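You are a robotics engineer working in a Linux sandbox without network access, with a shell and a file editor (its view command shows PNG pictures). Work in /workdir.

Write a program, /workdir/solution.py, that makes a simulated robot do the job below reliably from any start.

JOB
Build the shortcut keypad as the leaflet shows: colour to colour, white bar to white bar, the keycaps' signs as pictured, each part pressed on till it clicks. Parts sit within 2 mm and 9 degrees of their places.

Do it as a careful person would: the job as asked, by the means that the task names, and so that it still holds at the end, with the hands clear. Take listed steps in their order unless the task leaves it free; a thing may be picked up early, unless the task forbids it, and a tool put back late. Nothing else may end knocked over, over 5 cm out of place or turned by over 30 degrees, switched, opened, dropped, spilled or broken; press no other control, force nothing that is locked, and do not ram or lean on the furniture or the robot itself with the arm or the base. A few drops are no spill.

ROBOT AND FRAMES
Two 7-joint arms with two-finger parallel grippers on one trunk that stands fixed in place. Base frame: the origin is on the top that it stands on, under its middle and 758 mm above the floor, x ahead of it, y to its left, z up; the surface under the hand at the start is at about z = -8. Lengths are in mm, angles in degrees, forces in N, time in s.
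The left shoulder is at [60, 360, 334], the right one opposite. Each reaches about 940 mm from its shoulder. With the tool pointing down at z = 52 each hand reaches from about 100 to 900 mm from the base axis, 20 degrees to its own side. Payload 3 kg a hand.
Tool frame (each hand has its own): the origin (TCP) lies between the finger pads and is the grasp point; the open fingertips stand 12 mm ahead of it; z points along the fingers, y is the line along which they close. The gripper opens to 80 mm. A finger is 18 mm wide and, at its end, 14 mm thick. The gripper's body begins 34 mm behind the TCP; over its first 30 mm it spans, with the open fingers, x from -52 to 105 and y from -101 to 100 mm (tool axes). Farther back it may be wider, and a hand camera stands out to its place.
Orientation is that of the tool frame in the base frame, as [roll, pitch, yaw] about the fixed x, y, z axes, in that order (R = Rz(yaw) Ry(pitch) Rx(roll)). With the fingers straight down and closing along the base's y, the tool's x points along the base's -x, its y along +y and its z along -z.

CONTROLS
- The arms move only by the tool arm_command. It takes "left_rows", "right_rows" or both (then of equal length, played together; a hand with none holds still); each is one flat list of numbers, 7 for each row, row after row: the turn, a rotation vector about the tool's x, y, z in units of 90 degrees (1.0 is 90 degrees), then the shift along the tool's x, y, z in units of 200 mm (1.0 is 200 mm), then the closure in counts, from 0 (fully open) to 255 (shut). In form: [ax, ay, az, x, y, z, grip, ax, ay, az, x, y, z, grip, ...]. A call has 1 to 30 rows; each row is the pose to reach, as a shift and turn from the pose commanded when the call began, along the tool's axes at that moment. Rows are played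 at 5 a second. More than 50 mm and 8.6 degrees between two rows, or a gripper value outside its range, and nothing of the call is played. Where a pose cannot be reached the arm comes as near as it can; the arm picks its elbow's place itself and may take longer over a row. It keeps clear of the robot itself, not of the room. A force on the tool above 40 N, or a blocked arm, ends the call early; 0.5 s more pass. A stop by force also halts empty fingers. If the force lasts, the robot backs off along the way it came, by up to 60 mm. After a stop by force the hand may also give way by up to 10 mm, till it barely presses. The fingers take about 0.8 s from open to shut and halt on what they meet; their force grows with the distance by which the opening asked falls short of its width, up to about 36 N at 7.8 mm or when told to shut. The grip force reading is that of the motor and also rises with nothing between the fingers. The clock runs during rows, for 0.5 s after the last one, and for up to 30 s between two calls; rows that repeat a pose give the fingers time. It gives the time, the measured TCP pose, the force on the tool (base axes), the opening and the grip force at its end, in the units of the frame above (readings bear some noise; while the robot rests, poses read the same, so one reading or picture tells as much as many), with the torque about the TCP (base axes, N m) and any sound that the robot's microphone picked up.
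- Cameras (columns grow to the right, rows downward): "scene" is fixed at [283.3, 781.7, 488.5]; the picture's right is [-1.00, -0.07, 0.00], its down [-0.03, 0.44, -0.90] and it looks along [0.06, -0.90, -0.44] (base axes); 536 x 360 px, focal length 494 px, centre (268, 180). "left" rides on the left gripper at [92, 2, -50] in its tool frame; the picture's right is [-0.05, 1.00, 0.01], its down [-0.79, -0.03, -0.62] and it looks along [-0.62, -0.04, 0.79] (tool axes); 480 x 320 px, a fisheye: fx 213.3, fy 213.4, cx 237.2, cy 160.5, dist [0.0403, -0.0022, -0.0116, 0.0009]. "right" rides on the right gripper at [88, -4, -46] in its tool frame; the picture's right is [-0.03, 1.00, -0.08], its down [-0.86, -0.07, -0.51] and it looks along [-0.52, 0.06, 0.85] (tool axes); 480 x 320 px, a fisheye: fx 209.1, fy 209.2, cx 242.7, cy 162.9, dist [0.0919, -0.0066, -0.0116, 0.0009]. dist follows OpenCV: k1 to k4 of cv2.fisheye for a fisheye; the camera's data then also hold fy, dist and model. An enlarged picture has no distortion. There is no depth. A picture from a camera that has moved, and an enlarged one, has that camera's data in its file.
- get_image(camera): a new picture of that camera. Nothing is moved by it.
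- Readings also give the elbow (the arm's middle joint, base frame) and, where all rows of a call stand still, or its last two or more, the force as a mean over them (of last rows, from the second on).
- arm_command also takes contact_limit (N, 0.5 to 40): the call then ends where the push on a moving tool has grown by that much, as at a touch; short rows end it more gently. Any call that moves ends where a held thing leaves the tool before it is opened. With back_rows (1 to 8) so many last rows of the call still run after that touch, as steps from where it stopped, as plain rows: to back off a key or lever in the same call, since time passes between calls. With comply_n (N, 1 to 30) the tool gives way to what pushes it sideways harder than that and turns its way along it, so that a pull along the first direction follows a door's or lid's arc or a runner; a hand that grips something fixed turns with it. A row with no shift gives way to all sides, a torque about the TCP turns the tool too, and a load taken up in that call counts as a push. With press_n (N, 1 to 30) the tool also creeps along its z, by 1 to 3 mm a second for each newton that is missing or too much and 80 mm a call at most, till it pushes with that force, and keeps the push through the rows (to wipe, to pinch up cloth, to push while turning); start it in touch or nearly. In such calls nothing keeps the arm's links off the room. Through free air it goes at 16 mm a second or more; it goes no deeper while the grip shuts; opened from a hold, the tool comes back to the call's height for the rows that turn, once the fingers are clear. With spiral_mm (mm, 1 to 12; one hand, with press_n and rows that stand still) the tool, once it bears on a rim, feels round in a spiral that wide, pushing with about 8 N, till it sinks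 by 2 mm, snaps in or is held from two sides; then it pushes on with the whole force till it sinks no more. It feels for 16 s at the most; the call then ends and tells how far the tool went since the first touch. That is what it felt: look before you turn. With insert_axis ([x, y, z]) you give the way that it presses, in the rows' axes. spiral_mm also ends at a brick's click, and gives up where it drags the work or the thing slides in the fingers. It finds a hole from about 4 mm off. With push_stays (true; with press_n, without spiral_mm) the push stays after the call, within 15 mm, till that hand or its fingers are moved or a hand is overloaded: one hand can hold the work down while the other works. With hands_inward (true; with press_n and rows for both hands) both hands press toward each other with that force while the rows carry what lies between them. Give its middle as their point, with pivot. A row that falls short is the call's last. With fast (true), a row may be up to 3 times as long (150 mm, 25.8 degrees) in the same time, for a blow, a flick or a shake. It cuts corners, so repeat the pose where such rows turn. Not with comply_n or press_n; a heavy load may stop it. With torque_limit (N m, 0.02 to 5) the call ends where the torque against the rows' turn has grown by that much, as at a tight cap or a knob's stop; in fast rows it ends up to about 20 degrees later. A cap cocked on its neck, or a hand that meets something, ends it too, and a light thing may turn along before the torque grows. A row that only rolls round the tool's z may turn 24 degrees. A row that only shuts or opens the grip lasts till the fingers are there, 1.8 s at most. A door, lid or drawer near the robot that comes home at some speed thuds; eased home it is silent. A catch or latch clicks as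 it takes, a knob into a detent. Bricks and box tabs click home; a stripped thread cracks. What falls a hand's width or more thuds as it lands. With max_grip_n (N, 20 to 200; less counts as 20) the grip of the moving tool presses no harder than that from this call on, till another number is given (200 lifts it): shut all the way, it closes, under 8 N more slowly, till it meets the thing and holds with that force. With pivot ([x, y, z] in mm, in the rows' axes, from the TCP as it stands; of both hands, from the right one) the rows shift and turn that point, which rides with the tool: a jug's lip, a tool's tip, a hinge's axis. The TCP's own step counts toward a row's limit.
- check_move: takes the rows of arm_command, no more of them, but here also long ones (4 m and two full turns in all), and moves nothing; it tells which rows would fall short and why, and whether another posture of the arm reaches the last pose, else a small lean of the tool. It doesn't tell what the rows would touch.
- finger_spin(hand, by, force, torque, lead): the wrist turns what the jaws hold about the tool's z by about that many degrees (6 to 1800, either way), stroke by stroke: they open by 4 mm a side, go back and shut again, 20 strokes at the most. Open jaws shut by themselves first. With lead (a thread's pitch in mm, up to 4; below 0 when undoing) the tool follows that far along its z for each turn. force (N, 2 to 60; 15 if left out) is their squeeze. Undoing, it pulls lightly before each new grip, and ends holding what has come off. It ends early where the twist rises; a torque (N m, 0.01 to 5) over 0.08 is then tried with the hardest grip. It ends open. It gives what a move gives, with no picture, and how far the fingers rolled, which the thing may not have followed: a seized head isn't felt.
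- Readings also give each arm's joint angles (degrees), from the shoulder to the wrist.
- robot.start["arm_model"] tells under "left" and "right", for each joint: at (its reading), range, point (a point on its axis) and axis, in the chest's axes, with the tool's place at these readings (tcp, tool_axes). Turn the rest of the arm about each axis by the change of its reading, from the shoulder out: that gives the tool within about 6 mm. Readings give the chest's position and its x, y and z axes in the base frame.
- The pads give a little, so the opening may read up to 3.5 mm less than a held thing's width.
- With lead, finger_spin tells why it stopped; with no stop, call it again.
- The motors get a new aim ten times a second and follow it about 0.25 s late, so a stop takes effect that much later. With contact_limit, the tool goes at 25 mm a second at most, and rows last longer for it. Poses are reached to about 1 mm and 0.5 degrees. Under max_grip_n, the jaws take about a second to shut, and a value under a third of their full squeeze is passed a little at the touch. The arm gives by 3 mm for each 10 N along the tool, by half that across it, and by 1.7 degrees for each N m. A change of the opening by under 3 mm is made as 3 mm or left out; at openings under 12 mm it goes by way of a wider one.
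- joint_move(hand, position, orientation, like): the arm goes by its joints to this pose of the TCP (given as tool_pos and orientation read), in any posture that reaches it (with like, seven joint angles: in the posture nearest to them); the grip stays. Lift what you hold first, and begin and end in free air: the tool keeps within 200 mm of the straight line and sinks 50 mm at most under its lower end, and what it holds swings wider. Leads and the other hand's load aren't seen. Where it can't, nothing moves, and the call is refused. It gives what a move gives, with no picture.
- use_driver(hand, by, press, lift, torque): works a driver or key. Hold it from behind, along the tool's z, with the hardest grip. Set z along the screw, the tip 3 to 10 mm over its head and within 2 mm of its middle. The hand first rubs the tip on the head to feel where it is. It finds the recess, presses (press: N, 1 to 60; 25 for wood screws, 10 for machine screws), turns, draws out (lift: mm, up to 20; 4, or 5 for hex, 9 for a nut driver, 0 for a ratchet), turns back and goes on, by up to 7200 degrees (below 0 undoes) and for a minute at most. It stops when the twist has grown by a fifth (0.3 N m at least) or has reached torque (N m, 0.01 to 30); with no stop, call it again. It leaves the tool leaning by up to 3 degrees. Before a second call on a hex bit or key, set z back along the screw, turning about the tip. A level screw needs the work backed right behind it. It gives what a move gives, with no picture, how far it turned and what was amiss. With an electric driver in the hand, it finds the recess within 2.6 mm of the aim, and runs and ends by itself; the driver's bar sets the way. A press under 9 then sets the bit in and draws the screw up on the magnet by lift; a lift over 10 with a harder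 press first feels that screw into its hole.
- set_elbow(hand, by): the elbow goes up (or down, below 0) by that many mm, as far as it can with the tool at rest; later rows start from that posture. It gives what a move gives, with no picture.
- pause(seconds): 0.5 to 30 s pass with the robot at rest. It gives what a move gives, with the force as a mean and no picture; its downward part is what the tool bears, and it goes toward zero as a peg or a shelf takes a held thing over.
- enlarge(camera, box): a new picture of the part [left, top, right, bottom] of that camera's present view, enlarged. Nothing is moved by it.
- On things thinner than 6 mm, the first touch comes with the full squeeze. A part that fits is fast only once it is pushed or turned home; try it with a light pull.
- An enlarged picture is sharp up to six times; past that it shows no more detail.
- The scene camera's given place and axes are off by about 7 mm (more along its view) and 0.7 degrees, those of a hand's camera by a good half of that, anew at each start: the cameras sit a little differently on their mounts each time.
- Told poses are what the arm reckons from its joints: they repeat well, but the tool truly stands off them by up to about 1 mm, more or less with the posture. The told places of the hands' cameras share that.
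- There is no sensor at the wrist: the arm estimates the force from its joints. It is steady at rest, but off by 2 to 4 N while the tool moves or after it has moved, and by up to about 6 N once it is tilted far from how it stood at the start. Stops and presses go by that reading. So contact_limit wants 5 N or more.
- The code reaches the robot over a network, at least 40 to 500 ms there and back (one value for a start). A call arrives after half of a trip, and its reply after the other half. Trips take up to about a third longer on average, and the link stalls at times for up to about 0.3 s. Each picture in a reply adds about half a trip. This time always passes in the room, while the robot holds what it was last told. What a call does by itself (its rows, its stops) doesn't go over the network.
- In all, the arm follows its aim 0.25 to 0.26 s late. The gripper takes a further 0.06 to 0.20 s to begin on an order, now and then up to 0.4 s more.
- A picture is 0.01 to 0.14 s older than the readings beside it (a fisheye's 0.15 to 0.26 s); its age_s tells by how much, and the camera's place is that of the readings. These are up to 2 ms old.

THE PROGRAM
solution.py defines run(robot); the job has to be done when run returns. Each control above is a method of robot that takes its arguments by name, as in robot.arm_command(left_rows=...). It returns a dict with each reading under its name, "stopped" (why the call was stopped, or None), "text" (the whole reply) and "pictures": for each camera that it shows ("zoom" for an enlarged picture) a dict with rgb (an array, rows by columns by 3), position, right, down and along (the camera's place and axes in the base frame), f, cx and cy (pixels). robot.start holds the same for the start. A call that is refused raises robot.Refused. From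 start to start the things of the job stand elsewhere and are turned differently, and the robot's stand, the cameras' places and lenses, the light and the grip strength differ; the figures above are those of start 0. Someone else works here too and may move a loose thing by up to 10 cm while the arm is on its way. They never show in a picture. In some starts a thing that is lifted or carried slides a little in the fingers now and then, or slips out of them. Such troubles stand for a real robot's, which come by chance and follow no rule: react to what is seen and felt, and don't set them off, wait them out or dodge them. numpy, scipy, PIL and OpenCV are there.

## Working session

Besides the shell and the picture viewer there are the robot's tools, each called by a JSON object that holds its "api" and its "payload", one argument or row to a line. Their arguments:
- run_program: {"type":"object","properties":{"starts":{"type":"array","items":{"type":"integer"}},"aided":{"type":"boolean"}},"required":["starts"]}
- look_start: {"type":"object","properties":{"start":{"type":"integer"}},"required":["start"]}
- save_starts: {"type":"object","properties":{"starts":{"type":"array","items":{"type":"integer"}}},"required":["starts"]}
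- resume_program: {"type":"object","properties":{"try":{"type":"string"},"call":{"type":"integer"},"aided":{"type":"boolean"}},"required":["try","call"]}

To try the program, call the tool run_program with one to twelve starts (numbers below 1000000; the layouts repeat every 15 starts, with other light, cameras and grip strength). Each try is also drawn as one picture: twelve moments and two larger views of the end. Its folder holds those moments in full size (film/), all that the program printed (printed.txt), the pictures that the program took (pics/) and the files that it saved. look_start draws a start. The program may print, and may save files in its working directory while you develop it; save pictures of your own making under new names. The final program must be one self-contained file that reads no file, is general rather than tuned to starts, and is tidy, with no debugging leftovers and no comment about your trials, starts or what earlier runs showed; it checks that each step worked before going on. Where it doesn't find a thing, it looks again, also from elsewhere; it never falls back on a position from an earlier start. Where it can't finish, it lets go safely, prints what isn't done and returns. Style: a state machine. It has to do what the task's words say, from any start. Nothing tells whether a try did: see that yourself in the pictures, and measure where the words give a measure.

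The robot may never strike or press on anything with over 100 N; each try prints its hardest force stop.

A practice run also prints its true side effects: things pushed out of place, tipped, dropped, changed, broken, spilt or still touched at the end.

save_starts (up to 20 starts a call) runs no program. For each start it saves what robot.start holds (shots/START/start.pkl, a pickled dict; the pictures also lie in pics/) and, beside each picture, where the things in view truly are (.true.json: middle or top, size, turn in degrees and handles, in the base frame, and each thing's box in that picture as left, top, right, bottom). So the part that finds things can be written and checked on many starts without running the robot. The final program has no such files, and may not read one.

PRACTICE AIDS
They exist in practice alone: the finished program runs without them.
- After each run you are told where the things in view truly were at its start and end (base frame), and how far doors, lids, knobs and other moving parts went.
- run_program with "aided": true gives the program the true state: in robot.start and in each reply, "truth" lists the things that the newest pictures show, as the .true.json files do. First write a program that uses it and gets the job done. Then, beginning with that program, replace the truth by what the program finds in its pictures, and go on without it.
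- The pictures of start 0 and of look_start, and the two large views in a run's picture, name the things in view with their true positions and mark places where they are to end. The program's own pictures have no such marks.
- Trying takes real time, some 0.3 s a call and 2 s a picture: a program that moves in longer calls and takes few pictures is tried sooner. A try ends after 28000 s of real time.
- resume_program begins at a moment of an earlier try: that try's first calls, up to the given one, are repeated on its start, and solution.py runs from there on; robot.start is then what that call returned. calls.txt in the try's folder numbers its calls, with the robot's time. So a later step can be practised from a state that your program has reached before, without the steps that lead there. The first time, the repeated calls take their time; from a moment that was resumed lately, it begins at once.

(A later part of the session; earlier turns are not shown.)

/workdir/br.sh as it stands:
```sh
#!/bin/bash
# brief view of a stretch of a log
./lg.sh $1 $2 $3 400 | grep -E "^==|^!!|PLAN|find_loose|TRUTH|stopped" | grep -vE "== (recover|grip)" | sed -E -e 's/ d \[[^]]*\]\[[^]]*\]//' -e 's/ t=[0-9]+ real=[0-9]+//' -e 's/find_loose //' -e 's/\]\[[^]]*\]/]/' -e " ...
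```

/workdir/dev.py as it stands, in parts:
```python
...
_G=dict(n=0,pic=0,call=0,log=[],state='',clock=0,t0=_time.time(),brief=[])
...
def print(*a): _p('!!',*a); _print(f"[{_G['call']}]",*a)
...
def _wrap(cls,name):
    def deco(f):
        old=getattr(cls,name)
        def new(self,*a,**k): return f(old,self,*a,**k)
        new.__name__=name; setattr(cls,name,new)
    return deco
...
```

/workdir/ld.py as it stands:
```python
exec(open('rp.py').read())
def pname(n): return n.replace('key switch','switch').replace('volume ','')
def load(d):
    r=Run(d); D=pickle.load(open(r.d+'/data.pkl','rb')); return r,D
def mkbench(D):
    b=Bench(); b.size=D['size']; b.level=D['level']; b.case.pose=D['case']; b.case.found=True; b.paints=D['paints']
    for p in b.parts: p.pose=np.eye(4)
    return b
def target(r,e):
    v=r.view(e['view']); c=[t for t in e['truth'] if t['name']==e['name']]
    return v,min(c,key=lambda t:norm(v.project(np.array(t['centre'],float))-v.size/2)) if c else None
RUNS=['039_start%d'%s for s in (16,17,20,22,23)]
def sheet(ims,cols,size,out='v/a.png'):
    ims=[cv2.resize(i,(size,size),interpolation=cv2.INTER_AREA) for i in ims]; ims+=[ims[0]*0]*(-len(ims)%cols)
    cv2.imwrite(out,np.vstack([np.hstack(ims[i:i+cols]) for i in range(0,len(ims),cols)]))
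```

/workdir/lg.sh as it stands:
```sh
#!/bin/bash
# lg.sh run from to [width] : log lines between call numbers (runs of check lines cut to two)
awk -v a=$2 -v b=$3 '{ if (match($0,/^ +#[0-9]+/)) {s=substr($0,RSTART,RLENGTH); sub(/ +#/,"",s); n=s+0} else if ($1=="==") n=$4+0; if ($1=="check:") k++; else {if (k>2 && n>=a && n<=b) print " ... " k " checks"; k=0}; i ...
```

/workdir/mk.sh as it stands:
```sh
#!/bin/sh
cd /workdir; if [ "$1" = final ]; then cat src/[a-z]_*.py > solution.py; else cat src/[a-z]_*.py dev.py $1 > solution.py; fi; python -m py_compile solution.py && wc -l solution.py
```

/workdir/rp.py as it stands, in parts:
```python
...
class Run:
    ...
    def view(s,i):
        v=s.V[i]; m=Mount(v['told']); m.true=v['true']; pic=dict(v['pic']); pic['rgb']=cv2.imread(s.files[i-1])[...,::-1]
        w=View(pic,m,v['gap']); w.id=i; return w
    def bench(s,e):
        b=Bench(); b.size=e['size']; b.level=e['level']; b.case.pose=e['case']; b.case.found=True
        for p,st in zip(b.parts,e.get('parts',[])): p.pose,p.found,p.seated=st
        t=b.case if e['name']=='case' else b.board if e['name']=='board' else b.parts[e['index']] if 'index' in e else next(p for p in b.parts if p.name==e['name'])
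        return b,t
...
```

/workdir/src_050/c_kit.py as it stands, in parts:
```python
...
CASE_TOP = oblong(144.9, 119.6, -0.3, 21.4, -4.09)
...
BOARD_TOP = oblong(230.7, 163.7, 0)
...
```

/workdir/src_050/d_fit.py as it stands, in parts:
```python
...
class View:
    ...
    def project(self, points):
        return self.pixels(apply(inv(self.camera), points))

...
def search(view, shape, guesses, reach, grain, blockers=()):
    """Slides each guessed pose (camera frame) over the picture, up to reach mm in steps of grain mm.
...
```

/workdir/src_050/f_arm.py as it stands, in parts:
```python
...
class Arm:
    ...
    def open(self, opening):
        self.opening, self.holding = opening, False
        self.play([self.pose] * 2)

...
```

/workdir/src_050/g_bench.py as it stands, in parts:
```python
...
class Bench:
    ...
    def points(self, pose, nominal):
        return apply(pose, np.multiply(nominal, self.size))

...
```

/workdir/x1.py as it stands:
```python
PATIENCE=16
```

```bash
cd /workdir && ./mk.sh x1.py; grep -h "contact_limit" runs/0*/log.txt | grep -o "stopped in row.*" | sed -e 's/[0-9]\+/N/g' -e 's/left\|right/X/' | sort | uniq -c | sort -rn | head -5; grep -h "contact_limit" runs/0*/log.txt | grep "stopped" | grep -o "stopped in row.*" | shuf -n 4 --random-source=solution.py;  grep -h "passed its limit" runs/0*/printed.txt | cut -c1-420 | head -5; ./lg.sh 051_start133 120 196 130 | grep -v settle | head -24
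```

```text
2084 solution.py
     68 stopped in row N (X hand): the force on the tool changed by as much as was asked; the commanded pose now li'] 
     55 stopped in row N (X hand): the force on the tool changed by as much as was asked; the commanded pose now l'] 
     10 stopped in row N (X hand): the force on the tool changed by as much as was asked; the commanded pose now l']
      4 stopped in row N (X hand): the force on the tool changed by as much as was asked; the commanded pose now lies on the row's line, as far along as the tool got"]
      3 stopped in row N (X hand): the force on the tool changed by as much as was asked; the commanded pose now li']
stopped in row 7 (right hand): the force on the tool changed by as much as was asked; the commanded pose now l'] 
stopped in row 4 (left hand): the force on the tool changed by as much as was asked; the commanded pose now li'] 
stopped in row 10 (right hand): the force on the tool changed by as much as was asked; the commanded pose now '] [ 126   24  -55  160   91   30 -149]
stopped in row 6 (left hand): the force on the tool changed by as much as was asked; the commanded pose now li'] 
<run_path>.Trouble: stopped in row 4 (left hand): the force on the tool passed its limit at 49 N (the readings are from after the stop); the commanded pose is now the measured one
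[392] Setback in grip: stopped in row 2 (left hand): the force on the tool passed its limit at 103 N (the readings are from after the stop); the commanded pose is now the measured one
[591] Setback in approach: stopped in row 4 (left hand): the force on the tool passed its limit at 40 N (the readings are from after the stop); the commanded pose is now the measured one
2.5 A 0.2 2.4+0.0 g15.6 | 3.0+1.4 g14.5 | 10.3+0.4 g0.0 | 2.3-0.1 g15.4 | 3.4+22.3 g0.0 stopped in row 2 (left hand): the force on the tool passed its limit at 625 N (the readings are from after the stop); the commanded pose is now the measured one | 9.7-9.5 g0.0 stopped in row 1 (left hand): the force on the tool passed its limit at 92 N (the readings are from after the stop); the commanded pose is now the measured 
6 t140 1.6+2.5 g23.5>13.9 d[  1.1   1.1 -16.2] tilt 0 stopped in row 2 (left hand): the force on the tool passed its limit at 40 N (the readings stopped in row 3 (left hand): the held thing left the tool; 
 #120 10r {'contact_limit': 8} [301.8, 169.3, 29.4] Fz -1.5 gap 50.0 
 #121 2r [301.6, 169.3, 29.4] Fz -1.5 gap 40.1 
 #122 3r [301.9, 169.3, 30.2] Fz -5.2 gap 40.1 
 #123 3r [301.5, 169.0, 31.8] Fz -5.4 gap 40.3 
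 #124 3r [301.8, 168.9, 33.4] Fz -5.5 gap 40.3 
 #125 3r [301.4, 169.4, 35.6] Fz -6.5 gap 40.3 
 #126 3r [301.2, 169.0, 37.1] Fz -6.8 gap 40.3 
 #127 3r [301.3, 168.3, 38.6] Fz -7.2 gap 40.3 
 #128 3r [301.5, 168.7, 40.5] Fz -7.3 gap 40.3 
!! no pop
 #129 2r [301.9, 168.7, 40.0] Fz -2.5 gap 50.3 
 #130 3r [301.2, 169.5, 62.1] Fz -2.4 gap 50.3 
== finish call 130 t=185 real=163 left display
 #131 5r [301.9, 169.2, 66.5] Fz -3.0 gap 50.3 
 check (row 1: the arm would meet the robot's body; short by 23.0 mm and 8.0 degrees; another posture of the arm reaches the last 
 check (row 1: the arm would meet the robot's body; short by 27.0 mm and 8.0 degrees; another posture of the arm reaches the last 
 ... 57 checks
 #191 5r [334.5, 142.6, 69.8] Fz -0.2 gap 80.1 
 #194 15r [258.4, 37.6, 300.0] Fz -2.1 gap 80.1 
 #195 joint_move [ 48 -16 0 140 21 77 40] [54.9, 365.1, 660.9] 
!! Not fitted: yellow switch, green switch, red switch, purple switch, orange switch, blue switch, yellow keycap, green keycap, re
```

```bash
cd /workdir && cat > x9.py <<'E'
PATIENCE=16
@_wrap(Arm,'press')
def _(old,self,force,lowest):
    _G['presses']=_G.get('presses',int(abs(self.mount.told[0,3])*10))+1
    _G['limit']=(11,14,17,20,12.5)[_G['presses']%5]
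    try: old(self,force,lowest)
    finally: _G['limit']=None
@_wrap(Arm,'rise')
def _(old,self,by,*a,**k):
    if _G.get('limit') and by<0: k['contact_limit']=_G['limit']
    return old(self,by,*a,**k)
E
./mk.sh x9.py
```

```text
2094 solution.py
```

{"api": "run_program", "payload": {
  "starts": [148,152,154,155,156,157,158,159,160,161]
}}

```text
start 148: the program ran to its end; ended at 962 s after 608 calls; force stops 0; side effects: none; picture: runs/052_start148/film.png
truly, at the start (base frame, mm): keypad case middle [325.0, 126.0, 10.0], turned 5.0 degrees; red key switch middle [324.0, -64.0, 25.0], turned 121.0 degrees; red keycap middle [263.0, -1.0, 23.0], turned 163.0 degrees; green key switch middle [211.0, -117.0, 25.0], turned -33.0 degrees; green keycap middle [274.0, -81.0, 23.0], turned 42.0 degrees; yellow key switch middle [334.0, -14.0, 25.0], turned 24.0 degrees; yellow keycap middle [261.0, -42.0, 23.0], turned 167.0 degrees; blue key switch middle [216.0, -63.0, 25.0], turned -107.0 degrees; blue keycap middle [223.0, -20.0, 23.0], turned -133.0 degrees; orange key switch middle [313.0, -105.0, 25.0], turned 43.0 degrees; orange keycap middle [266.0, -116.0, 23.0], turned 68.0 degrees; purple key switch middle [209.0, 18.0, 25.0], turned 178.0 degrees; purple keycap middle [331.0, 21.0, 23.0], turned 21.0 degrees; volume knob middle [210.0, -153.0, 25.0], turned -170.0 degrees; volume knob middle [279.0, -160.0, 25.0], turned -137.0 degrees; display middle [340.0, -146.0, 25.0], turned 92.0 degrees
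truly, at the end (base frame, mm): keypad case middle [325.0, 127.0, 10.0], turned 5.0 degrees; red key switch middle [272.0, 126.0, 16.0], turned 5.0 degrees; red keycap middle [272.0, 126.0, 26.0], turned 95.0 degrees; green keycap middle [303.0, 129.0, 26.0], turned 4.0 degrees; yellow keycap middle [334.0, 132.0, 26.0], turned -175.0 degrees; blue key switch middle [275.0, 85.0, 16.0], turned 5.0 degrees; blue keycap middle [275.0, 85.0, 26.0], turned -176.0 degrees; orange keycap middle [306.0, 88.0, 26.0], turned 5.0 degrees; purple keycap middle [338.0, 91.0, 26.0], turned 5.0 degrees; volume knob middle [374.0, 160.0, 24.0], turned -80.0 degrees; volume knob middle [379.0, 104.0, 24.0], turned -12.0 degrees; display middle [299.0, 169.0, 15.0], turned 5.0 degrees; keypad leaflet middle [515.0, -45.0, 131.0], turned -102.0 degrees; keypad parts board middle [265.0, -74.0, 9.0], turned -89.0 degrees; laptop lid middle [393.0, 406.0, 9.0], turned to -0.0 degrees (shut 0.0, open 110.0); laptop middle [393.0, 406.0, 0.0], turned -99.0 degrees
truly, parts that move: laptop lid turns from 0 (shut) to 110 (open) degrees: -0 at the start, -0 to -0 on the way, -0 at the end
[608] The keypad is built.
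['calibrate', 'survey', 'push:display', 'push:yellow switch', 'push:green switch', 'push:red switch', 'push:purple switch', 'push:orange switch', 'push:blue switch'] pics 158 real 891

start 152: the program ran to its end; ended at 728 s after 638 calls; force stops 0; side effects: none; picture: runs/052_start152/film.png
truly, at the start (base frame, mm): keypad case middle [318.0, 139.0, 8.0], turned 113.0 degrees; red key switch middle [266.0, -127.0, 23.0], turned 80.0 degrees; red keycap middle [347.0, -78.0, 21.0], turned -24.0 degrees; green key switch middle [348.0, -38.0, 23.0], turned 23.0 degrees; green keycap middle [240.0, -27.0, 21.0], turned 101.0 degrees; yellow key switch middle [285.0, 1.0, 23.0], turned 1.0 degrees; yellow keycap middle [288.0, -159.0, 21.0], turned -82.0 degrees; blue key switch middle [241.0, 18.0, 23.0], turned 83.0 degrees; blue keycap middle [250.0, -71.0, 21.0], turned 130.0 degrees; orange key switch middle [348.0, 5.0, 23.0], turned -41.0 degrees; orange keycap middle [230.0, -124.0, 21.0], turned -90.0 degrees; purple key switch middle [285.0, -50.0, 23.0], turned -157.0 degrees; purple keycap middle [297.0, -94.0, 21.0], turned 147.0 degrees; volume knob middle [325.0, -134.0, 23.0], turned -12.0 degrees; volume knob middle [231.0, -160.0, 23.0], turned -87.0 degrees; display middle [333.0, -177.0, 22.0], turned 86.0 degrees
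truly, at the end (base frame, mm): keypad case middle [316.0, 140.0, 8.0], turned 113.0 degrees; red keycap middle [333.0, 92.0, 24.0], turned -67.0 degrees; green key switch middle [321.0, 120.0, 14.0], turned 113.0 degrees; green keycap middle [321.0, 120.0, 24.0], turned 114.0 degrees; yellow key switch middle [309.0, 147.0, 14.0], turned 113.0 degrees; yellow keycap middle [309.0, 147.0, 24.0], turned -64.0 degrees; blue keycap middle [370.0, 108.0, 24.0], turned 113.0 degrees; orange key switch middle [358.0, 135.0, 14.0], turned 113.0 degrees; orange keycap middle [358.0, 135.0, 24.0], turned -67.0 degrees; purple key switch middle [346.0, 163.0, 14.0], turned 113.0 degrees; purple keycap middle [346.0, 163.0, 24.0], turned -156.0 degrees; volume knob middle [321.0, 196.0, 22.0], turned 131.0 degrees; volume knob middle [271.0, 175.0, 22.0], turned -94.0 degrees; display middle [286.0, 104.0, 13.0], turned 113.0 degrees; keypad leaflet middle [588.0, 61.0, 118.0], turned -90.0 degrees; keypad parts board middle [286.0, -89.0, 7.0], turned -94.0 degrees
[638] The keypad is built.
['calibrate', 'survey', 'push:display', 'push:yellow switch', 'push:green switch', 'push:red switch', 'push:purple switch', 'push:orange switch', 'push:blue switch', 'push:purple keycap', 'push:knob'] pics 166 real 731

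start 154: the program ran to its end; ended at 711 s after 654 calls; force stops 0; side effects: none; picture: runs/052_start154/film.png
truly, at the start (base frame, mm): keypad case middle [246.0, 77.0, 16.0], turned -30.0 degrees; red key switch middle [337.0, -120.0, 30.0], turned 121.0 degrees; red keycap middle [229.0, -126.0, 28.0], turned -67.0 degrees; green key switch middle [242.0, -164.0, 30.0], turned -176.0 degrees; green keycap middle [241.0, -203.0, 28.0], turned -124.0 degrees; yellow key switch middle [279.0, -119.0, 30.0], turned -158.0 degrees; yellow keycap middle [322.0, -154.0, 28.0], turned 65.0 degrees; blue key switch middle [322.0, -210.0, 30.0], turned -85.0 degrees; blue keycap middle [269.0, -72.0, 28.0], turned 61.0 degrees; orange key switch middle [336.0, -86.0, 30.0], turned 22.0 degrees; orange keycap middle [273.0, -157.0, 28.0], turned -115.0 degrees; purple key switch middle [274.0, -213.0, 30.0], turned 179.0 degrees; purple keycap middle [226.0, -74.0, 28.0], turned -91.0 degrees; volume knob middle [217.0, -259.0, 31.0], turned 32.0 degrees; volume knob middle [301.0, -244.0, 31.0], turned 48.0 degrees; display middle [346.0, -249.0, 30.0], turned 92.0 degrees
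truly, at the end (base frame, mm): keypad case middle [245.0, 79.0, 16.0], turned -29.0 degrees; red keycap middle [202.0, 108.0, 31.0], turned -119.0 degrees; green keycap middle [229.0, 93.0, 31.0], turned -30.0 degrees; yellow keycap middle [255.0, 77.0, 31.0], turned -29.0 degrees; blue keycap middle [182.0, 73.0, 31.0], turned -30.0 degrees; orange keycap middle [209.0, 57.0, 31.0], turned -30.0 degrees; purple keycap middle [236.0, 42.0, 31.0], turned -29.0 degrees; volume knob middle [276.0, 30.0, 30.0], turned 62.0 degrees; volume knob middle [304.0, 79.0, 30.0], turned 81.0 degrees; display middle [248.0, 127.0, 21.0], turned -30.0 degrees; keypad parts board middle [286.0, -165.0, 14.0], turned -95.0 degrees; keypad leaflet middle [524.0, -68.0, 135.0], turned -96.0 degrees
[654] The keypad is built.
['calibrate', 'survey', 'push:display', 'push:yellow switch', 'push:green switch', 'push:red switch', 'push:purple switch', 'push:blue switch', 'push:orange keycap', 'push:knob', 'push:knob'] pics 165 real 720

start 155: the program ran to its end; ended at 855 s after 720 calls; force stops 0; side effects: none; picture: runs/052_start155/film.png
truly, at the start (base frame, mm): keypad case middle [258.0, 177.0, 14.0], turned -107.0 degrees; red keycap middle [341.0, -19.0, 27.0], turned 15.0 degrees; green keycap middle [310.0, -42.0, 27.0], turned -118.0 degrees; yellow key switch middle [311.0, 5.0, 29.0], turned 115.0 degrees; yellow keycap middle [350.0, -102.0, 27.0], turned -172.0 degrees; blue keycap middle [297.0, -94.0, 27.0], turned -96.0 degrees; orange key switch middle [321.0, 42.0, 29.0], turned -139.0 degrees; orange keycap middle [347.0, -69.0, 27.0], turned 94.0 degrees; purple keycap middle [370.0, 26.0, 27.0], turned 126.0 degrees; volume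 knob middle [286.0, -136.0, 29.0], turned -16.0 degrees; display middle [318.0, -156.0, 29.0], turned 76.0 degrees; pencil middle [538.0, -254.0, 73.0], turned 96.0 degrees; pencil middle [548.0, -286.0, 73.0], turned -85.0 degrees; pen pot middle [543.0, -270.0, 46.0], turned -78.0 degrees; keypad leaflet middle [558.0, 64.0, 121.0], turned -86.0 degrees; desk lamp middle [453.0, -414.0, 226.0], turned -159.0 degrees
truly, at the end (base frame, mm): keypad case middle [258.0, 177.0, 14.0], turned -107.0 degrees; red keycap middle [277.0, 226.0, 30.0], turned 73.0 degrees; green keycap middle [268.0, 196.0, 30.0], turned -107.0 degrees; yellow keycap middle [259.0, 166.0, 30.0], turned -107.0 degrees; blue keycap middle [237.0, 238.0, 30.0], turned -106.0 degrees; orange keycap middle [228.0, 208.0, 30.0], turned 73.0 degrees; purple keycap middle [219.0, 178.0, 30.0], turned -107.0 degrees; volume knob middle [271.0, 118.0, 28.0], turned -87.0 degrees; volume knob middle [217.0, 135.0, 28.0], turned 59.0 degrees; display middle [307.0, 185.0, 19.0], turned -108.0 degrees; keypad parts board middle [295.0, -51.0, 12.0], turned -101.0 degrees; keypad leaflet middle [558.0, 64.0, 121.0], turned -86.0 degrees; laptop lid middle [348.0, 485.0, 13.0], turned to -0.0 degrees (shut 0.0, open 110.0); laptop middle [348.0, 485.0, 4.0], turned -91.0 degrees
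truly, parts that move: right mouse button slides from 0 (shut) to 1 (open) mm: -0 at the start, -0 to -0 on the way, -0 at the end; laptop lid turns from 0 (shut) to 110 (open) degrees: -0 at the start, -0 to -0 on the way, -0 at the end; notebook cover turns from 0 (shut) to 170 (open) degrees: -0 at the start, -0 to -0 on the way, -0 at the end; small desk drawer slides from 0 (shut) to 340 (open) mm: 0 at the start, 0 to 0 on the way, 0 at the end
[720] The keypad is built.
['calibrate', 'survey', 'push:display', 'push:yellow switch', 'set_down:green switch', 'push:green switch', 'push:red switch', 'push:purple switch', 'push:orange switch', 'push:blue switch', 'push:knob', 'push:knob'] pics 165 real 881

start 156: the program ran to its end; ended at 543 s after 363 calls; force stops 0; side effects: none; picture: runs/052_start156/film.png
truly, at the start (base frame, mm): keypad case middle [278.0, 112.0, 10.0], turned -169.0 degrees; red key switch middle [207.0, -164.0, 24.0], turned 147.0 degrees; red keycap middle [289.0, -127.0, 22.0], turned 156.0 degrees; green key switch middle [238.0, -135.0, 24.0], turned -64.0 degrees; green keycap middle [264.0, -181.0, 22.0], turned 44.0 degrees; yellow key switch middle [204.0, -96.0, 24.0], turned 79.0 degrees; yellow keycap middle [312.0, -205.0, 22.0], turned 29.0 degrees; blue key switch middle [258.0, -93.0, 24.0], turned 157.0 degrees; blue keycap middle [306.0, -171.0, 22.0], turned -61.0 degrees; orange key switch middle [207.0, -223.0, 24.0], turned 145.0 degrees; orange keycap middle [263.0, -227.0, 22.0], turned 95.0 degrees; purple key switch middle [202.0, -132.0, 24.0], turned 29.0 degrees; purple keycap middle [288.0, -72.0, 22.0], turned 102.0 degrees; volume knob middle [201.0, -257.0, 24.0],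 turned -30.0 degrees; volume knob middle [269.0, -259.0, 24.0], turned -159.0 degrees; display middle [319.0, -252.0, 24.0], turned 104.0 degrees
truly, at the end (base frame, mm): keypad case middle [278.0, 112.0, 10.0], turned -169.0 degrees; red key switch middle [329.0, 119.0, 16.0], turned -169.0 degrees; red keycap middle [289.0, -127.0, 22.0], turned 156.0 degrees; green key switch middle [299.0, 113.0, 16.0], turned -169.0 degrees; green keycap middle [264.0, -181.0, 22.0], turned 44.0 degrees; yellow key switch middle [270.0, 107.0, 16.0], turned -168.0 degrees; yellow keycap middle [312.0, -205.0, 22.0], turned 29.0 degrees; blue key switch middle [258.0, -93.0, 24.0], turned 157.0 degrees; blue keycap middle [306.0, -171.0, 22.0], turned -61.0 degrees; orange key switch middle [207.0, -223.0, 24.0], turned 145.0 degrees; orange keycap middle [263.0, -227.0, 22.0], turned 95.0 degrees; purple key switch middle [250.0, 26.0, 2.0], turned 145.0 degrees; purple keycap middle [288.0, -72.0, 22.0], turned 102.0 degrees; volume knob middle [201.0, -257.0, 24.0], turned -30.0 degrees; volume knob middle [269.0, -259.0, 24.0], turned -159.0 degrees; display middle [307.0, 75.0, 15.0], turned -169.0 degrees
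[251] Setback in carry: stopped in row 16 (left hand): the held thing left the tool; the commanded pose is now the measured one
[270] Setback in grip: the way down to the purple switch is blocked
[281] Setback in grip: the way down to the purple switch is blocked
[328] Setback in grip: the way down to the purple switch is blocked
[338] Setback in grip: the way down to the purple switch is blocked
[349] Setback in grip: the way down to the purple switch is blocked
[359] Setback in grip: the way down to the purple switch is blocked
[363] Not fitted: purple switch, orange switch, blue switch, yellow keycap, green keycap, red keycap, purple keycap, orange keycap, blue keycap, knob, knob
['calibrate', 'survey', 'push:display', 'push:yellow switch', 'push:green switch', 'push:red switch', 'survey', 'calibrate'] pics 86 real 530

start 157: the program ran to its end; ended at 877 s after 707 calls; force stops 1, the hardest at 40 N; side effects: none; picture: runs/052_start157/film.png
truly, at the start (base frame, mm): keypad case middle [237.0, 97.0, 14.0], turned -164.0 degrees; red key switch middle [325.0, -141.0, 29.0], turned 19.0 degrees; red keycap middle [306.0, -51.0, 27.0], turned -160.0 degrees; green key switch middle [187.0, -86.0, 29.0], turned 179.0 degrees; green keycap middle [267.0, -27.0, 27.0], turned 56.0 degrees; yellow key switch middle [271.0, -149.0, 29.0], turned 28.0 degrees; yellow keycap middle [238.0, -58.0, 27.0], turned 161.0 degrees; blue key switch middle [219.0, -169.0, 29.0], turned 103.0 degrees; blue keycap middle [198.0, -127.0, 27.0], turned 10.0 degrees; orange key switch middle [295.0, -106.0, 29.0], turned 35.0 degrees; orange keycap middle [175.0, -25.0, 27.0], turned 11.0 degrees; purple key switch middle [230.0, -23.0, 29.0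], turned 45.0 degrees; purple keycap middle [255.0, -118.0, 27.0], turned -92.0 degrees; volume knob middle [215.0, -208.0, 29.0], turned -33.0 degrees; volume knob middle [262.0, -191.0, 29.0], turned -165.0 degrees; display middle [307.0, -188.0, 28.0], turned 104.0 degrees
truly, at the end (base frame, mm): keypad case middle [237.0, 98.0, 14.0], turned -162.0 degrees; red keycap middle [287.0, 110.0, 30.0], turned -71.0 degrees; green keycap middle [258.0, 101.0, 30.0], turned -161.0 degrees; yellow keycap middle [229.0, 91.0, 30.0], turned -161.0 degrees; blue keycap middle [275.0, 148.0, 30.0], turned -161.0 degrees; orange keycap middle [246.0, 139.0, 30.0], turned -72.0 degrees; purple keycap middle [217.0, 129.0, 30.0], turned -72.0 degrees; volume knob middle [198.0, 54.0, 28.0], turned -20.0 degrees; volume knob middle [181.0, 107.0, 28.0], turned -146.0 degrees; display middle [271.0, 64.0, 19.0], turned -161.0 degrees; keypad leaflet middle [515.0, 50.0, 137.0], turned -83.0 degrees; keypad parts board middle [249.0, -113.0, 13.0], turned -78.0 degrees
[363] Setback in approach: the yellow keycap is not where it was
[571] Setback in check: the blue keycap is not seen on its seat
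[707] The keypad is built.
['calibrate', 'survey', 'push:display', 'push:yellow switch', 'push:green switch', 'push:red switch', 'push:purple switch', 'push:orange switch', 'push:blue switch', 'survey', 'push:purple keycap', 'push:blue keycap'] pics 177 real 882

start 158: the program ran to its end; ended at 750 s after 664 calls; force stops 0; side effects: none; picture: runs/052_start158/film.png
truly, at the start (base frame, mm): keypad case middle [333.0, 96.0, 8.0], turned 19.0 degrees; red key switch middle [216.0, -218.0, 23.0], turned -14.0 degrees; red keycap middle [315.0, -116.0, 21.0], turned -61.0 degrees; green key switch middle [247.0, -200.0, 23.0], turned 131.0 degrees; green keycap middle [220.0, -168.0, 21.0], turned 148.0 degrees; yellow key switch middle [278.0, -130.0, 23.0], turned -50.0 degrees; yellow keycap middle [255.0, -245.0, 21.0], turned 22.0 degrees; blue key switch middle [245.0, -49.0, 23.0], turned 166.0 degrees; blue keycap middle [318.0, -155.0, 21.0], turned -47.0 degrees; orange key switch middle [265.0, -97.0, 23.0], turned -34.0 degrees; orange keycap middle [237.0, -80.0, 21.0], turned 86.0 degrees; purple key switch middle [311.0, -76.0, 23.0], turned 21.0 degrees; purple keycap middle [224.0, -133.0, 21.0], turned -41.0 degrees; volume knob middle [356.0, -82.0, 23.0], turned -59.0 degrees; volume knob middle [329.0, -196.0, 23.0], turned -121.0 degrees; display middle [305.0, -244.0, 23.0], turned 76.0 degrees
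truly, at the end (base frame, mm): keypad case middle [333.0, 98.0, 8.0], turned 19.0 degrees; red keycap middle [283.0, 85.0, 24.0], turned -161.0 degrees; green keycap middle [312.0, 94.0, 24.0], turned 18.0 degrees; yellow keycap middle [340.0, 104.0, 24.0], turned -161.0 degrees; blue keycap middle [296.0, 47.0, 24.0], turned -161.0 degrees; orange keycap middle [325.0, 57.0, 24.0], turned 109.0 degrees; purple key switch middle [353.0, 67.0, 14.0], turned 19.0 degrees; purple keycap middle [353.0, 67.0, 24.0], turned 19.0 degrees; volume knob middle [388.0, 89.0, 22.0], turned -70.0 degrees; volume knob middle [370.0, 141.0, 22.0], turned -132.0 degrees; display middle [299.0, 131.0, 13.0], turned 19.0 degrees; keypad leaflet middle [524.0, -60.0, 133.0], turned -102.0 degrees; keypad parts board middle [274.0, -149.0, 7.0], turned -104.0 degrees; laptop lid middle [403.0, 392.0, 8.0], turned to -0.0 degrees (shut 0.0, open 110.0)
truly, parts that move: laptop lid turns from 0 (shut) to 110 (open) degrees: -0 at the start, -0 to -0 on the way, -0 at the end
[664] The keypad is built.
['calibrate', 'survey', 'push:display', 'push:yellow switch', 'push:green switch', 'push:red switch', 'push:purple switch', 'push:orange switch', 'push:blue switch', 'push:purple keycap', 'push:knob', 'push:knob', 'push:knob'] pics 167 real 789

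start 159: the program ran to its end; ended at 924 s after 754 calls; force stops 0; side effects: none; picture: runs/052_start159/film.png
truly, at the start (base frame, mm): keypad case middle [212.0, 258.0, 7.0], turned -162.0 degrees; red key switch middle [296.0, 113.0, 22.0], turned -158.0 degrees; green key switch middle [247.0, 81.0, 22.0], turned -86.0 degrees; green keycap middle [238.0, 111.0, 20.0], turned -167.0 degrees; yellow keycap middle [304.0, 27.0, 20.0], turned 106.0 degrees; purple key switch middle [301.0, 63.0, 22.0], turned 82.0 degrees; volume knob middle [190.0, -49.0, 22.0], turned -128.0 degrees; volume knob middle [186.0, 79.0, 22.0], turned -169.0 degrees; display middle [293.0, -63.0, 22.0], turned 92.0 degrees; keypad leaflet middle [584.0, 118.0, 131.0], turned -85.0 degrees; eraser middle [530.0, 473.0, -4.0], turned -108.0 degrees; pen middle [590.0, 537.0, -4.0], turned 10.0 degrees; pencil middle [463.0, -153.0, 65.0], turned 51.0 degrees; mouse battery cover middle [543.0, 638.0, 17.0], turned -93.0 degrees; right mouse button middle [590.0, 622.0, 15.0], slid to -0.0 (shut 0.0, open 1.0); pencil middle [449.0, -182.0, 65.0], turned -129.0 degrees
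truly, at the end (base frame, mm): keypad case middle [230.0, 235.0, 7.0], turned -147.0 degrees; red key switch middle [277.0, 261.0, 13.0], turned -147.0 degrees; red keycap middle [277.0, 261.0, 23.0], turned 124.0 degrees; green key switch middle [250.0, 243.0, 13.0], turned -147.0 degrees; green keycap middle [250.0, 243.0, 23.0], turned -147.0 degrees; yellow keycap middle [224.0, 226.0, 23.0], turned -146.0 degrees; blue keycap middle [254.0, 296.0, 23.0], turned 33.0 degrees; orange keycap middle [228.0, 278.0, 23.0], turned -147.0 degrees; purple key switch middle [201.0, 261.0, 13.0], turned -147.0 degrees; purple keycap middle [201.0, 261.0, 23.0], turned 34.0 degrees; volume knob middle [171.0, 229.0, 21.0], turned -125.0 degrees; volume knob middle [203.0, 181.0, 21.0], turned -104.0 degrees; display middle [273.0, 210.0, 12.0], turned -146.0 degrees; keypad parts board middle [235.0, 25.0, 5.0], turned -88.0 degrees; keypad leaflet middle [584.0, 118.0, 131.0], turned -85.0 degrees
truly, parts that move: right mouse button slides from 0 (shut) to 1 (open) mm: -0 at the start, -0 to -0 on the way, -0 at the end; laptop lid turns from 0 (shut) to 110 (open) degrees: -0 at the start, -0 to -0 on the way, -0 at the end; left mouse button slides from 0 (shut) to 1 (open) mm: -0 at the start, -0 to -0 on the way, -0 at the end; wide desk drawer slides from 0 (shut) to 340 (open) mm: 0 at the start, 0 to 0 on the way, 0 at the end; notebook cover turns from 0 (shut) to 170 (open) degrees: -0 at the start, -0 to -0 on the way, -0 at the end; small desk drawer slides from 0 (shut) to 340 (open) mm: 0 at the start, 0 to 0 on the way, 0 at the end
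[406] Setback in grip: the way down to the blue switch is blocked
[754] The keypad is built.
['calibrate', 'find_case', 'survey', 'push:display', 'push:yellow switch', 'push:green switch', 'push:red switch', 'push:purple switch', 'push:orange switch', 'set_down:blue switch', 'push:blue switch', 'push:purple keycap'] pics 178 real 930

start 160: the program ran to its end; ended at 686 s after 411 calls; force stops 1, the hardest at 40 N; side effects: none; picture: runs/052_start160/film.png
truly, at the start (base frame, mm): keypad case middle [248.0, 107.0, 10.0], turned -1.0 degrees; red key switch middle [340.0, -54.0, 24.0], turned 53.0 degrees; red keycap middle [206.0, -82.0, 23.0], turned -54.0 degrees; green key switch middle [271.0, -91.0, 24.0], turned 126.0 degrees; green keycap middle [234.0, 5.0, 23.0], turned -122.0 degrees; yellow key switch middle [326.0, -148.0, 24.0], turned -100.0 degrees; yellow keycap middle [283.0, -57.0, 23.0], turned 98.0 degrees; blue key switch middle [203.0, -120.0, 24.0], turned -163.0 degrees; blue keycap middle [241.0, -149.0, 23.0], turned -41.0 degrees; orange key switch middle [347.0, -23.0, 24.0], turned -109.0 degrees; orange keycap middle [230.0, -51.0, 23.0], turned 88.0 degrees; purple key switch middle [296.0, 5.0, 24.0], turned -132.0 degrees; purple keycap middle [324.0, -90.0, 23.0], turned 172.0 degrees; volume knob middle [181.0, -172.0, 25.0], turned -25.0 degrees; volume knob middle [236.0, -184.0, 25.0], turned -33.0 degrees; display middle [307.0, -189.0, 24.0], turned 79.0 degrees
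truly, at the end (base frame, mm): keypad case middle [248.0, 108.0, 10.0], turned -1.0 degrees; red key switch middle [196.0, 112.0, 16.0], turned -1.0 degrees; red keycap middle [206.0, -82.0, 23.0], turned -54.0 degrees; green key switch middle [227.0, 112.0, 16.0], turned -1.0 degrees; green keycap middle [234.0, 5.0, 23.0], turned -122.0 degrees; yellow key switch middle [257.0, 111.0, 16.0], turned -1.0 degrees; yellow keycap middle [283.0, -57.0, 23.0], turned 98.0 degrees; blue key switch middle [198.0, 31.0, 1.0], turned 41.0 degrees; blue keycap middle [241.0, -149.0, 23.0], turned -41.0 degrees; orange key switch middle [226.0, 72.0, 16.0], turned -1.0 degrees; orange keycap middle [230.0, -51.0, 23.0], turned 88.0 degrees; purple key switch middle [257.0, 71.0, 16.0], turned -1.0 degrees; purple keycap middle [324.0, -90.0, 23.0], turned 172.0 degrees; volume knob middle [181.0, -172.0, 25.0], turned -25.0 degrees; volume knob middle [236.0, -184.0, 25.0], turned -33.0 degrees; display middle [228.0, 151.0, 15.0], turned -1.0 degrees
[341] Setback in carry: stopped in row 22 (left hand): the held thing left the tool; the commanded pose is now the measured one
[348] Setback in choose: there is no safe way to take the blue switch
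[354] Setback in choose: there is no safe way to take the blue switch
[375] Setback in grip: the way down to the blue switch is blocked
[376] Setback in choose: there is no safe way to take the blue switch
[411] Not fitted: blue switch, yellow keycap, green keycap, red keycap, purple keycap, orange keycap, blue keycap, knob, knob
['calibrate', 'survey', 'push:display', 'push:yellow switch', 'push:yellow switch', 'push:green switch', 'push:red switch', 'push:purple switch', 'push:orange switch', 'survey', 'survey', 'survey', 'survey'] pics 114 real 682

start 161: the program ran to its end; ended at 1109 s after 720 calls; force stops 0; side effects: none; picture: runs/052_start161/film.png
truly, at the start (base frame, mm): keypad case middle [277.0, 193.0, 7.0], turned 136.0 degrees; red key switch middle [240.0, 36.0, 21.0], turned 97.0 degrees; red keycap middle [303.0, -62.0, 19.0], turned 130.0 degrees; green key switch middle [285.0, 6.0, 21.0], turned 76.0 degrees; green keycap middle [320.0, 21.0, 19.0], turned 177.0 degrees; yellow key switch middle [271.0, -73.0, 21.0], turned 164.0 degrees; yellow keycap middle [339.0, 58.0, 19.0], turned -133.0 degrees; blue key switch middle [367.0, -7.0, 21.0], turned -113.0 degrees; blue keycap middle [249.0, -12.0, 19.0], turned 107.0 degrees; orange key switch middle [269.0, -38.0, 21.0], turned -171.0 degrees; orange keycap middle [311.0, -23.0, 19.0], turned -81.0 degrees; purple key switch middle [269.0, 50.0, 21.0], turned -107.0 degrees; purple keycap middle [354.0, -52.0, 19.0], turned 173.0 degrees; volume knob middle [286.0, -119.0, 21.0], turned 135.0 degrees; volume knob middle [323.0, -98.0, 21.0], turned -4.0 degrees; display middle [363.0, -101.0, 21.0], turned 109.0 degrees
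truly, at the end (base frame, mm): keypad case middle [276.0, 192.0, 7.0], turned 136.0 degrees; red key switch middle [310.0, 155.0, 13.0], turned 136.0 degrees; red keycap middle [310.0, 155.0, 22.0], turned 46.0 degrees; green key switch middle [288.0, 175.0, 13.0], turned 136.0 degrees; green keycap middle [288.0, 175.0, 22.0], turned 136.0 degrees; yellow key switch middle [267.0, 196.0, 13.0], turned 136.0 degrees; yellow keycap middle [267.0, 196.0, 22.0], turned -44.0 degrees; blue key switch middle [337.0, 183.0, 13.0], turned 136.0 degrees; blue keycap middle [337.0, 183.0, 22.0], turned -44.0 degrees; orange key switch middle [315.0, 203.0, 13.0], turned 136.0 degrees; orange keycap middle [315.0, 203.0, 22.0], turned 137.0 degrees; purple key switch middle [294.0, 224.0, 13.0], turned 136.0 degrees; purple keycap middle [294.0, 224.0, 22.0], turned -44.0 degrees; volume knob middle [259.0, 245.0, 20.0], turned 151.0 degrees; volume knob middle [222.0, 206.0, 20.0], turned 9.0 degrees; display middle [262.0, 148.0, 12.0], turned 136.0 degrees
[506] Setback in grip: stopped in row 4 (right hand): the held thing left the tool; the commanded pose is now the measured one
[720] The keypad is built.
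['calibrate', 'survey', 'push:display', 'push:yellow switch', 'push:green switch', 'set_down:red switch', 'push:red switch', 'push:purple switch', 'push:orange switch', 'push:blue switch', 'survey', 'push:purple keycap', 'push:knob'] pics 167 real 1085
```

```bash
cd /workdir && for r in runs/052*; do echo -n "${r#runs/}:$(grep -c snap $r/log.txt)/$(grep -c 'pop' $r/log.txt) "; done; echo; cat > t62.py <<'E'
import glob,re,collections
T=collections.defaultdict(lambda:[0,0])
for r in sorted(glob.glob('runs/052*')):
    for l in open(r+'/log.txt'):
        if l.startswith('== '): w=l.split(); st=w[1]; name=w[-1]
        m=re.search(r"contact_limit': ([\d.]+)",l)
        if m and 'snap' in l and st in('press','push'): t=T[st,name,float(m.group(1))]; t[0]+='stopped' in l; t[1]+=1
for k in sorted({k[:2] for k in T}): print(*k,[f'{q[2]:g}: {T[q][0]}/{T[q][1]}' for q in sorted(T) if q[:2]==k])
E
python t62.py; for r in 052_start157 052_start160; do echo "#### $r"; grep -B9 -A2 "passed its limit" runs/$r/log.txt | grep -E "#|==|STAND" | sed -e 's/  */ /g' -e "s/{'contact_limit': //" | cut -c1-130; done; ./br.sh 052_start156 251 363 170 | grep -v "^ v.*q=0\.[0-4]" | head -44
```

```text
052_start148:15/0 052_start152:15/0 052_start154:15/0 052_start155:15/0 052_start156:4/0 052_start157:15/0 052_start158:15/0 052_start159:15/0 052_start160:6/0 052_start161:15/0 
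press keycap ['11: 2/6', '12.5: 0/10', '14: 0/4', '17: 0/9', '20: 1/12']
press knob ['12.5: 1/4', '14: 0/2', '17: 0/2', '20: 1/1']
push display ['11: 2/4', '12.5: 2/4', '14: 0/1', '20: 0/1']
push keycap ['14: 0/4', '17: 0/2', '20: 0/1']
push knob ['11: 1/2', '14: 0/2', '17: 0/1']
push switch ['11: 1/10', '12.5: 1/9', '14: 0/13', '17: 0/13', '20: 0/10']
#### 052_start157
== insert call 684 t=851 real=853 left knob
 #685 7r [180.5, 105.3, 45.5] F [0.9, -0.1, -0.9] gap 19.4 
== press call 685 t=853 real=856 left knob
 #686 4r 20} [180.4, 105.6, 43.4] F [1.4, -0.4, -1.8] gap 19.0 
 #687 4r 20} [180.5, 105.4, 41.7] F [1.6, 0.5, -2.6] gap 19.0 
 #688 4r 20} [180.5, 105.5, 40.3] F [2.2, 2.9, 3.1] gap 19.0 
 #689 4r 20} [180.5, 105.6, 39.8] F [1.1, 3.1, 12.9] gap 19.0 
 #690 4r 20} [180.2, 105.6, 38.6] F [1.9, 1.1, 16.4] gap 19.0 
 #691 4r 20} [180.6, 105.9, 36.7] F [-0.5, 2.0, -2.5] gap 19.0 ['heard: snap', 'stopped in row 4 (left hand): the force on the too
 #692 2r [180.7, 105.8, 36.4] F [1.1, 0.6, -0.4] gap 29.0 
 #693 4r [180.5, 105.4, 62.7] F [0.0, 0.3, -1.7] gap 29.0 
#### 052_start160
== approach call 366 t=534 real=556 left blue switch
 #369 10r [230.9, -5.6, 100.8] F [1.6, 0.7, 0.8] gap 19.1 [ 58 5 6 155 -2 20 18]
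 #372 5r [198.5, 30.4, 50.7] F [1.2, -0.2, 1.0] gap 19.1 [ 61 11 4 162 -8 7 24]
== grip call 373 t=584 real=564 left blue switch
 #375 10r 8} [199.3, 29.7, 29.5] F [0.3, -0.6, 2.2] gap 19.1 ['stopped in row 7 (left hand): the force on the tool passed its limi
== recover call 375 t=587 real=566 left blue switch
 #251 24r [244, 65, 58] Fz 0.1 gap 11 ['stopped in row 16 (left hand): the held thing left the tool; the commanded pose is now the measured one'] [ 59 8 -1 164 2 7 -68]
!! Setback in carry: stopped in row 16 (left hand): the held thing left the tool; the commanded pose is now the measured one
== survey call 252 left purple switch
 v66 purple switch q=0.59 [243 31 1.55] hue 0.00 tilt 90 under -19
== approach call 259 left purple switch
 PLAN cost 7.5 left yaw None rest [ 226 -139 20] grasp 0/78 twist -109 radius 388 hand 70 fingers [18 1.16]
 v69 purple switch q=0.70 [243 31 1.51] hue 0.00 tilt 90 under -19
 v70 purple switch q=0.76 [242 31 1.51] hue 0.00 tilt 90 under -19
 #270 10r {'contact_limit': 8} [253, 24, 23] Fz 0.4 gap 18 ['stopped in row 8 (left hand): the force on the tool changed by as much as was asked; the commanded pose now l
!! Setback in grip: the way down to the purple switch is blocked
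== approach call 271 left purple switch
 PLAN cost 11 left yaw None rest [ 226 -139 20. ] grasp -0/78 twist -110 radius 387 hand 70 fingers [18 1.14]
 v71 purple switch q=0.88 [243 30 1.49] hue 0.00 tilt 90 under -19
 v72 purple switch q=0.80 [242 31 1.52] hue 0.00 tilt 90 under -19
 #281 10r {'contact_limit': 8} [253, 23, 23] Fz -1.6 gap 18 ['stopped in row 8 (left hand): the force on the tool changed by as much as was asked; the commanded pose now 
!! Setback in grip: the way down to the purple switch is blocked
== change_arm call 282 left purple switch
== calibrate call 293 right purple switch
== approach call 319 right purple switch
 PLAN cost 7.5 right yaw None rest [ 226 -139 19] grasp -0/78 twist 37 radius 430 hand 70 fingers [18 1.13]
 v79 purple switch q=0.90 [243 31 1.56] hue 0.00 tilt 90 under -19
 v80 purple switch q=0.84 [243 31 1.55] hue 0.00 tilt 90 under -19
 #328 10r {'contact_limit': 8} [253, 24, 23] Fz 1.4 gap 18 ['stopped in row 8 (right hand): the force on the tool changed by as much as was asked; the commanded pose now 
!! Setback in grip: the way down to the purple switch is blocked
== approach call 329 right purple switch
 PLAN cost 11 right yaw None rest [ 226 -139 19] grasp -0/78 twist 37 radius 430 hand 70 fingers [18 1.28]
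 v81 purple switch q=0.88 [243 31 1.56] hue 0.00 tilt 90 under -19
 v82 purple switch q=0.85 [242 31 1.57] hue 0.00 tilt 90 under -19
 #338 10r {'contact_limit': 8} [253, 24, 23] Fz 0.1 gap 18 ['stopped in row 8 (right hand): the force on the tool changed by as much as was asked; the commanded pose now 
!! Setback in grip: the way down to the purple switch is blocked
== approach call 339 right purple switch
 PLAN cost 15 right yaw None rest [ 226 -139 19] grasp -0/78 twist 37 radius 430 hand 70 fingers [18 1.19]
 v83 purple switch q=0.90 [243 31 1.56] hue 0.00 tilt 90 under -19
 v84 purple switch q=0.83 [243 31 1.56] hue 0.00 tilt 90 under -19
 #349 10r {'contact_limit': 8} [253, 25, 23] Fz 1.0 gap 18 ['stopped in row 8 (right hand): the force on the tool changed by as much as was asked; the commanded pose now 
!! Setback in grip: the way down to the purple switch is blocked
== approach call 350 right purple switch
 PLAN cost 19 right yaw None rest [ 226 -139 19] grasp -0/78 twist 37 radius 430 hand 70 fingers [18 1.25]
 v85 purple switch q=0.89 [243 30 1.56] hue 0.00 tilt 90 under -19
 v86 purple switch q=0.83 [243 31 1.58] hue 0.00 tilt 90 under -19
 #359 10r {'contact_limit': 8} [254, 24, 23] Fz 2.6 gap 18 ['stopped in row 8 (right hand): the force on the tool changed by as much as was asked; the commanded pose now 
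!! Setback in grip: the way down to the purple switch is blocked
== finish call 359 right purple switch
!! Not fitted: purple switch, orange switch, blue switch, yellow keycap, green keycap, red keycap, purple keycap, orange keycap, blue keycap, knob, knob
```

```bash
cd /workdir && cat > t63.py <<'E'
exec(open('ld.py').read())
ims=[]
for n,ids in (('052_start156',(65,66,70)),('052_start160',tuple(int(x) for x in sys.argv[1:]))):
    r=Run(n)
    for i in ids:
        v=r.view(i); e=[e for e in r.log if e['view']>=i][0]; b,t=r.bench(e); b.board.pose=next(x for x in r.log if x['name']=='board')['pose']
        im=cv2.convertScaleAbs(v.rgb[...,::-1].copy(),alpha=min(3,120/v.rgb.mean()))
        for th,top in((b.case,CASE_TOP),(b.board,BOARD_TOP)):
            cv2.polylines(im,[v.project(b.points(th.pose,top)).astype(np.int32)],True,(0,255,0),1)
        cv2.putText(im,f'{n} {i}',(3,18),0,.7,(0,255,255),2); ims.append(im)
sheet(ims,3,480)
E
./br.sh 052_start160 341 411 170 | grep -v "^ v.*q=0\.[0-4]" | head -30
```

```text
 #341 28r [196, 41, 58] Fz 1.2 gap 12 ['stopped in row 22 (left hand): the held thing left the tool; the commanded pose is now the measured one'] [ 26 11 32 162 -34 10 -5
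!! Setback in carry: stopped in row 22 (left hand): the held thing left the tool; the commanded pose is now the measured one
== survey call 342 left blue switch
 v90 blue switch q=0.75 [196 30 1.81] hue 0.00 tilt 0 under -12
!! Setback in choose: there is no safe way to take the blue switch
== survey call 349 left blue switch
 v92 blue switch q=0.80 [197 30 -5.99] hue 0.00 tilt 0 under -20
!! Setback in choose: there is no safe way to take the blue switch
== survey call 355 left blue switch
 v94 blue switch q=0.76 [197 30 -5.99] hue 0.00 tilt 0 under -20
 v94 blue switch q=0.50 [193 72 25] hue 0.00 tilt 136 under -0.3
== approach call 366 left blue switch
 PLAN cost 48 left yaw None rest [293 -7.63 17] grasp -0/0 twist 64 radius 357 hand 99 fingers [19 -2.36]
 v101 blue switch q=0.92 [197 30 -5.98] hue 0.00 tilt 0 under -20
 v102 blue switch q=0.91 [198 30 -5.99] hue 0.00 tilt 0 under -20
 #375 10r {'contact_limit': 8} [199, 29, 29] Fz 2.2 gap 19 ['stopped in row 7 (left hand): the force on the tool passed its limit at 40 N (the readings are from after the
!! Setback in grip: the way down to the blue switch is blocked
!! Setback in choose: there is no safe way to take the blue switch
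== map_room call 377 left blue switch
== survey call 393 left blue switch
 v108 blue switch q=0.58 [191 69 30] hue 0.00 tilt 78 under 10
 v108 blue switch q=0.80 [197 30 -5.99] hue 0.00 tilt 0 under -20
== approach call 403 left blue switch
 PLAN cost 4.6 left yaw None rest [ 199 -130 19] grasp -0/66 twist 18 radius 307 hand 99 fingers [24 58]
 v114 blue switch q=0.50 [196 77 24] hue 0.00 tilt 0 under 10
== finish call 407 left blue switch
!! Not fitted: blue switch, yellow keycap, green keycap, red keycap, purple keycap, orange keycap, blue keycap, knob, knob
```

```bash
cd /workdir && python t63.py 89 90 101
```

```text
(no output)
```

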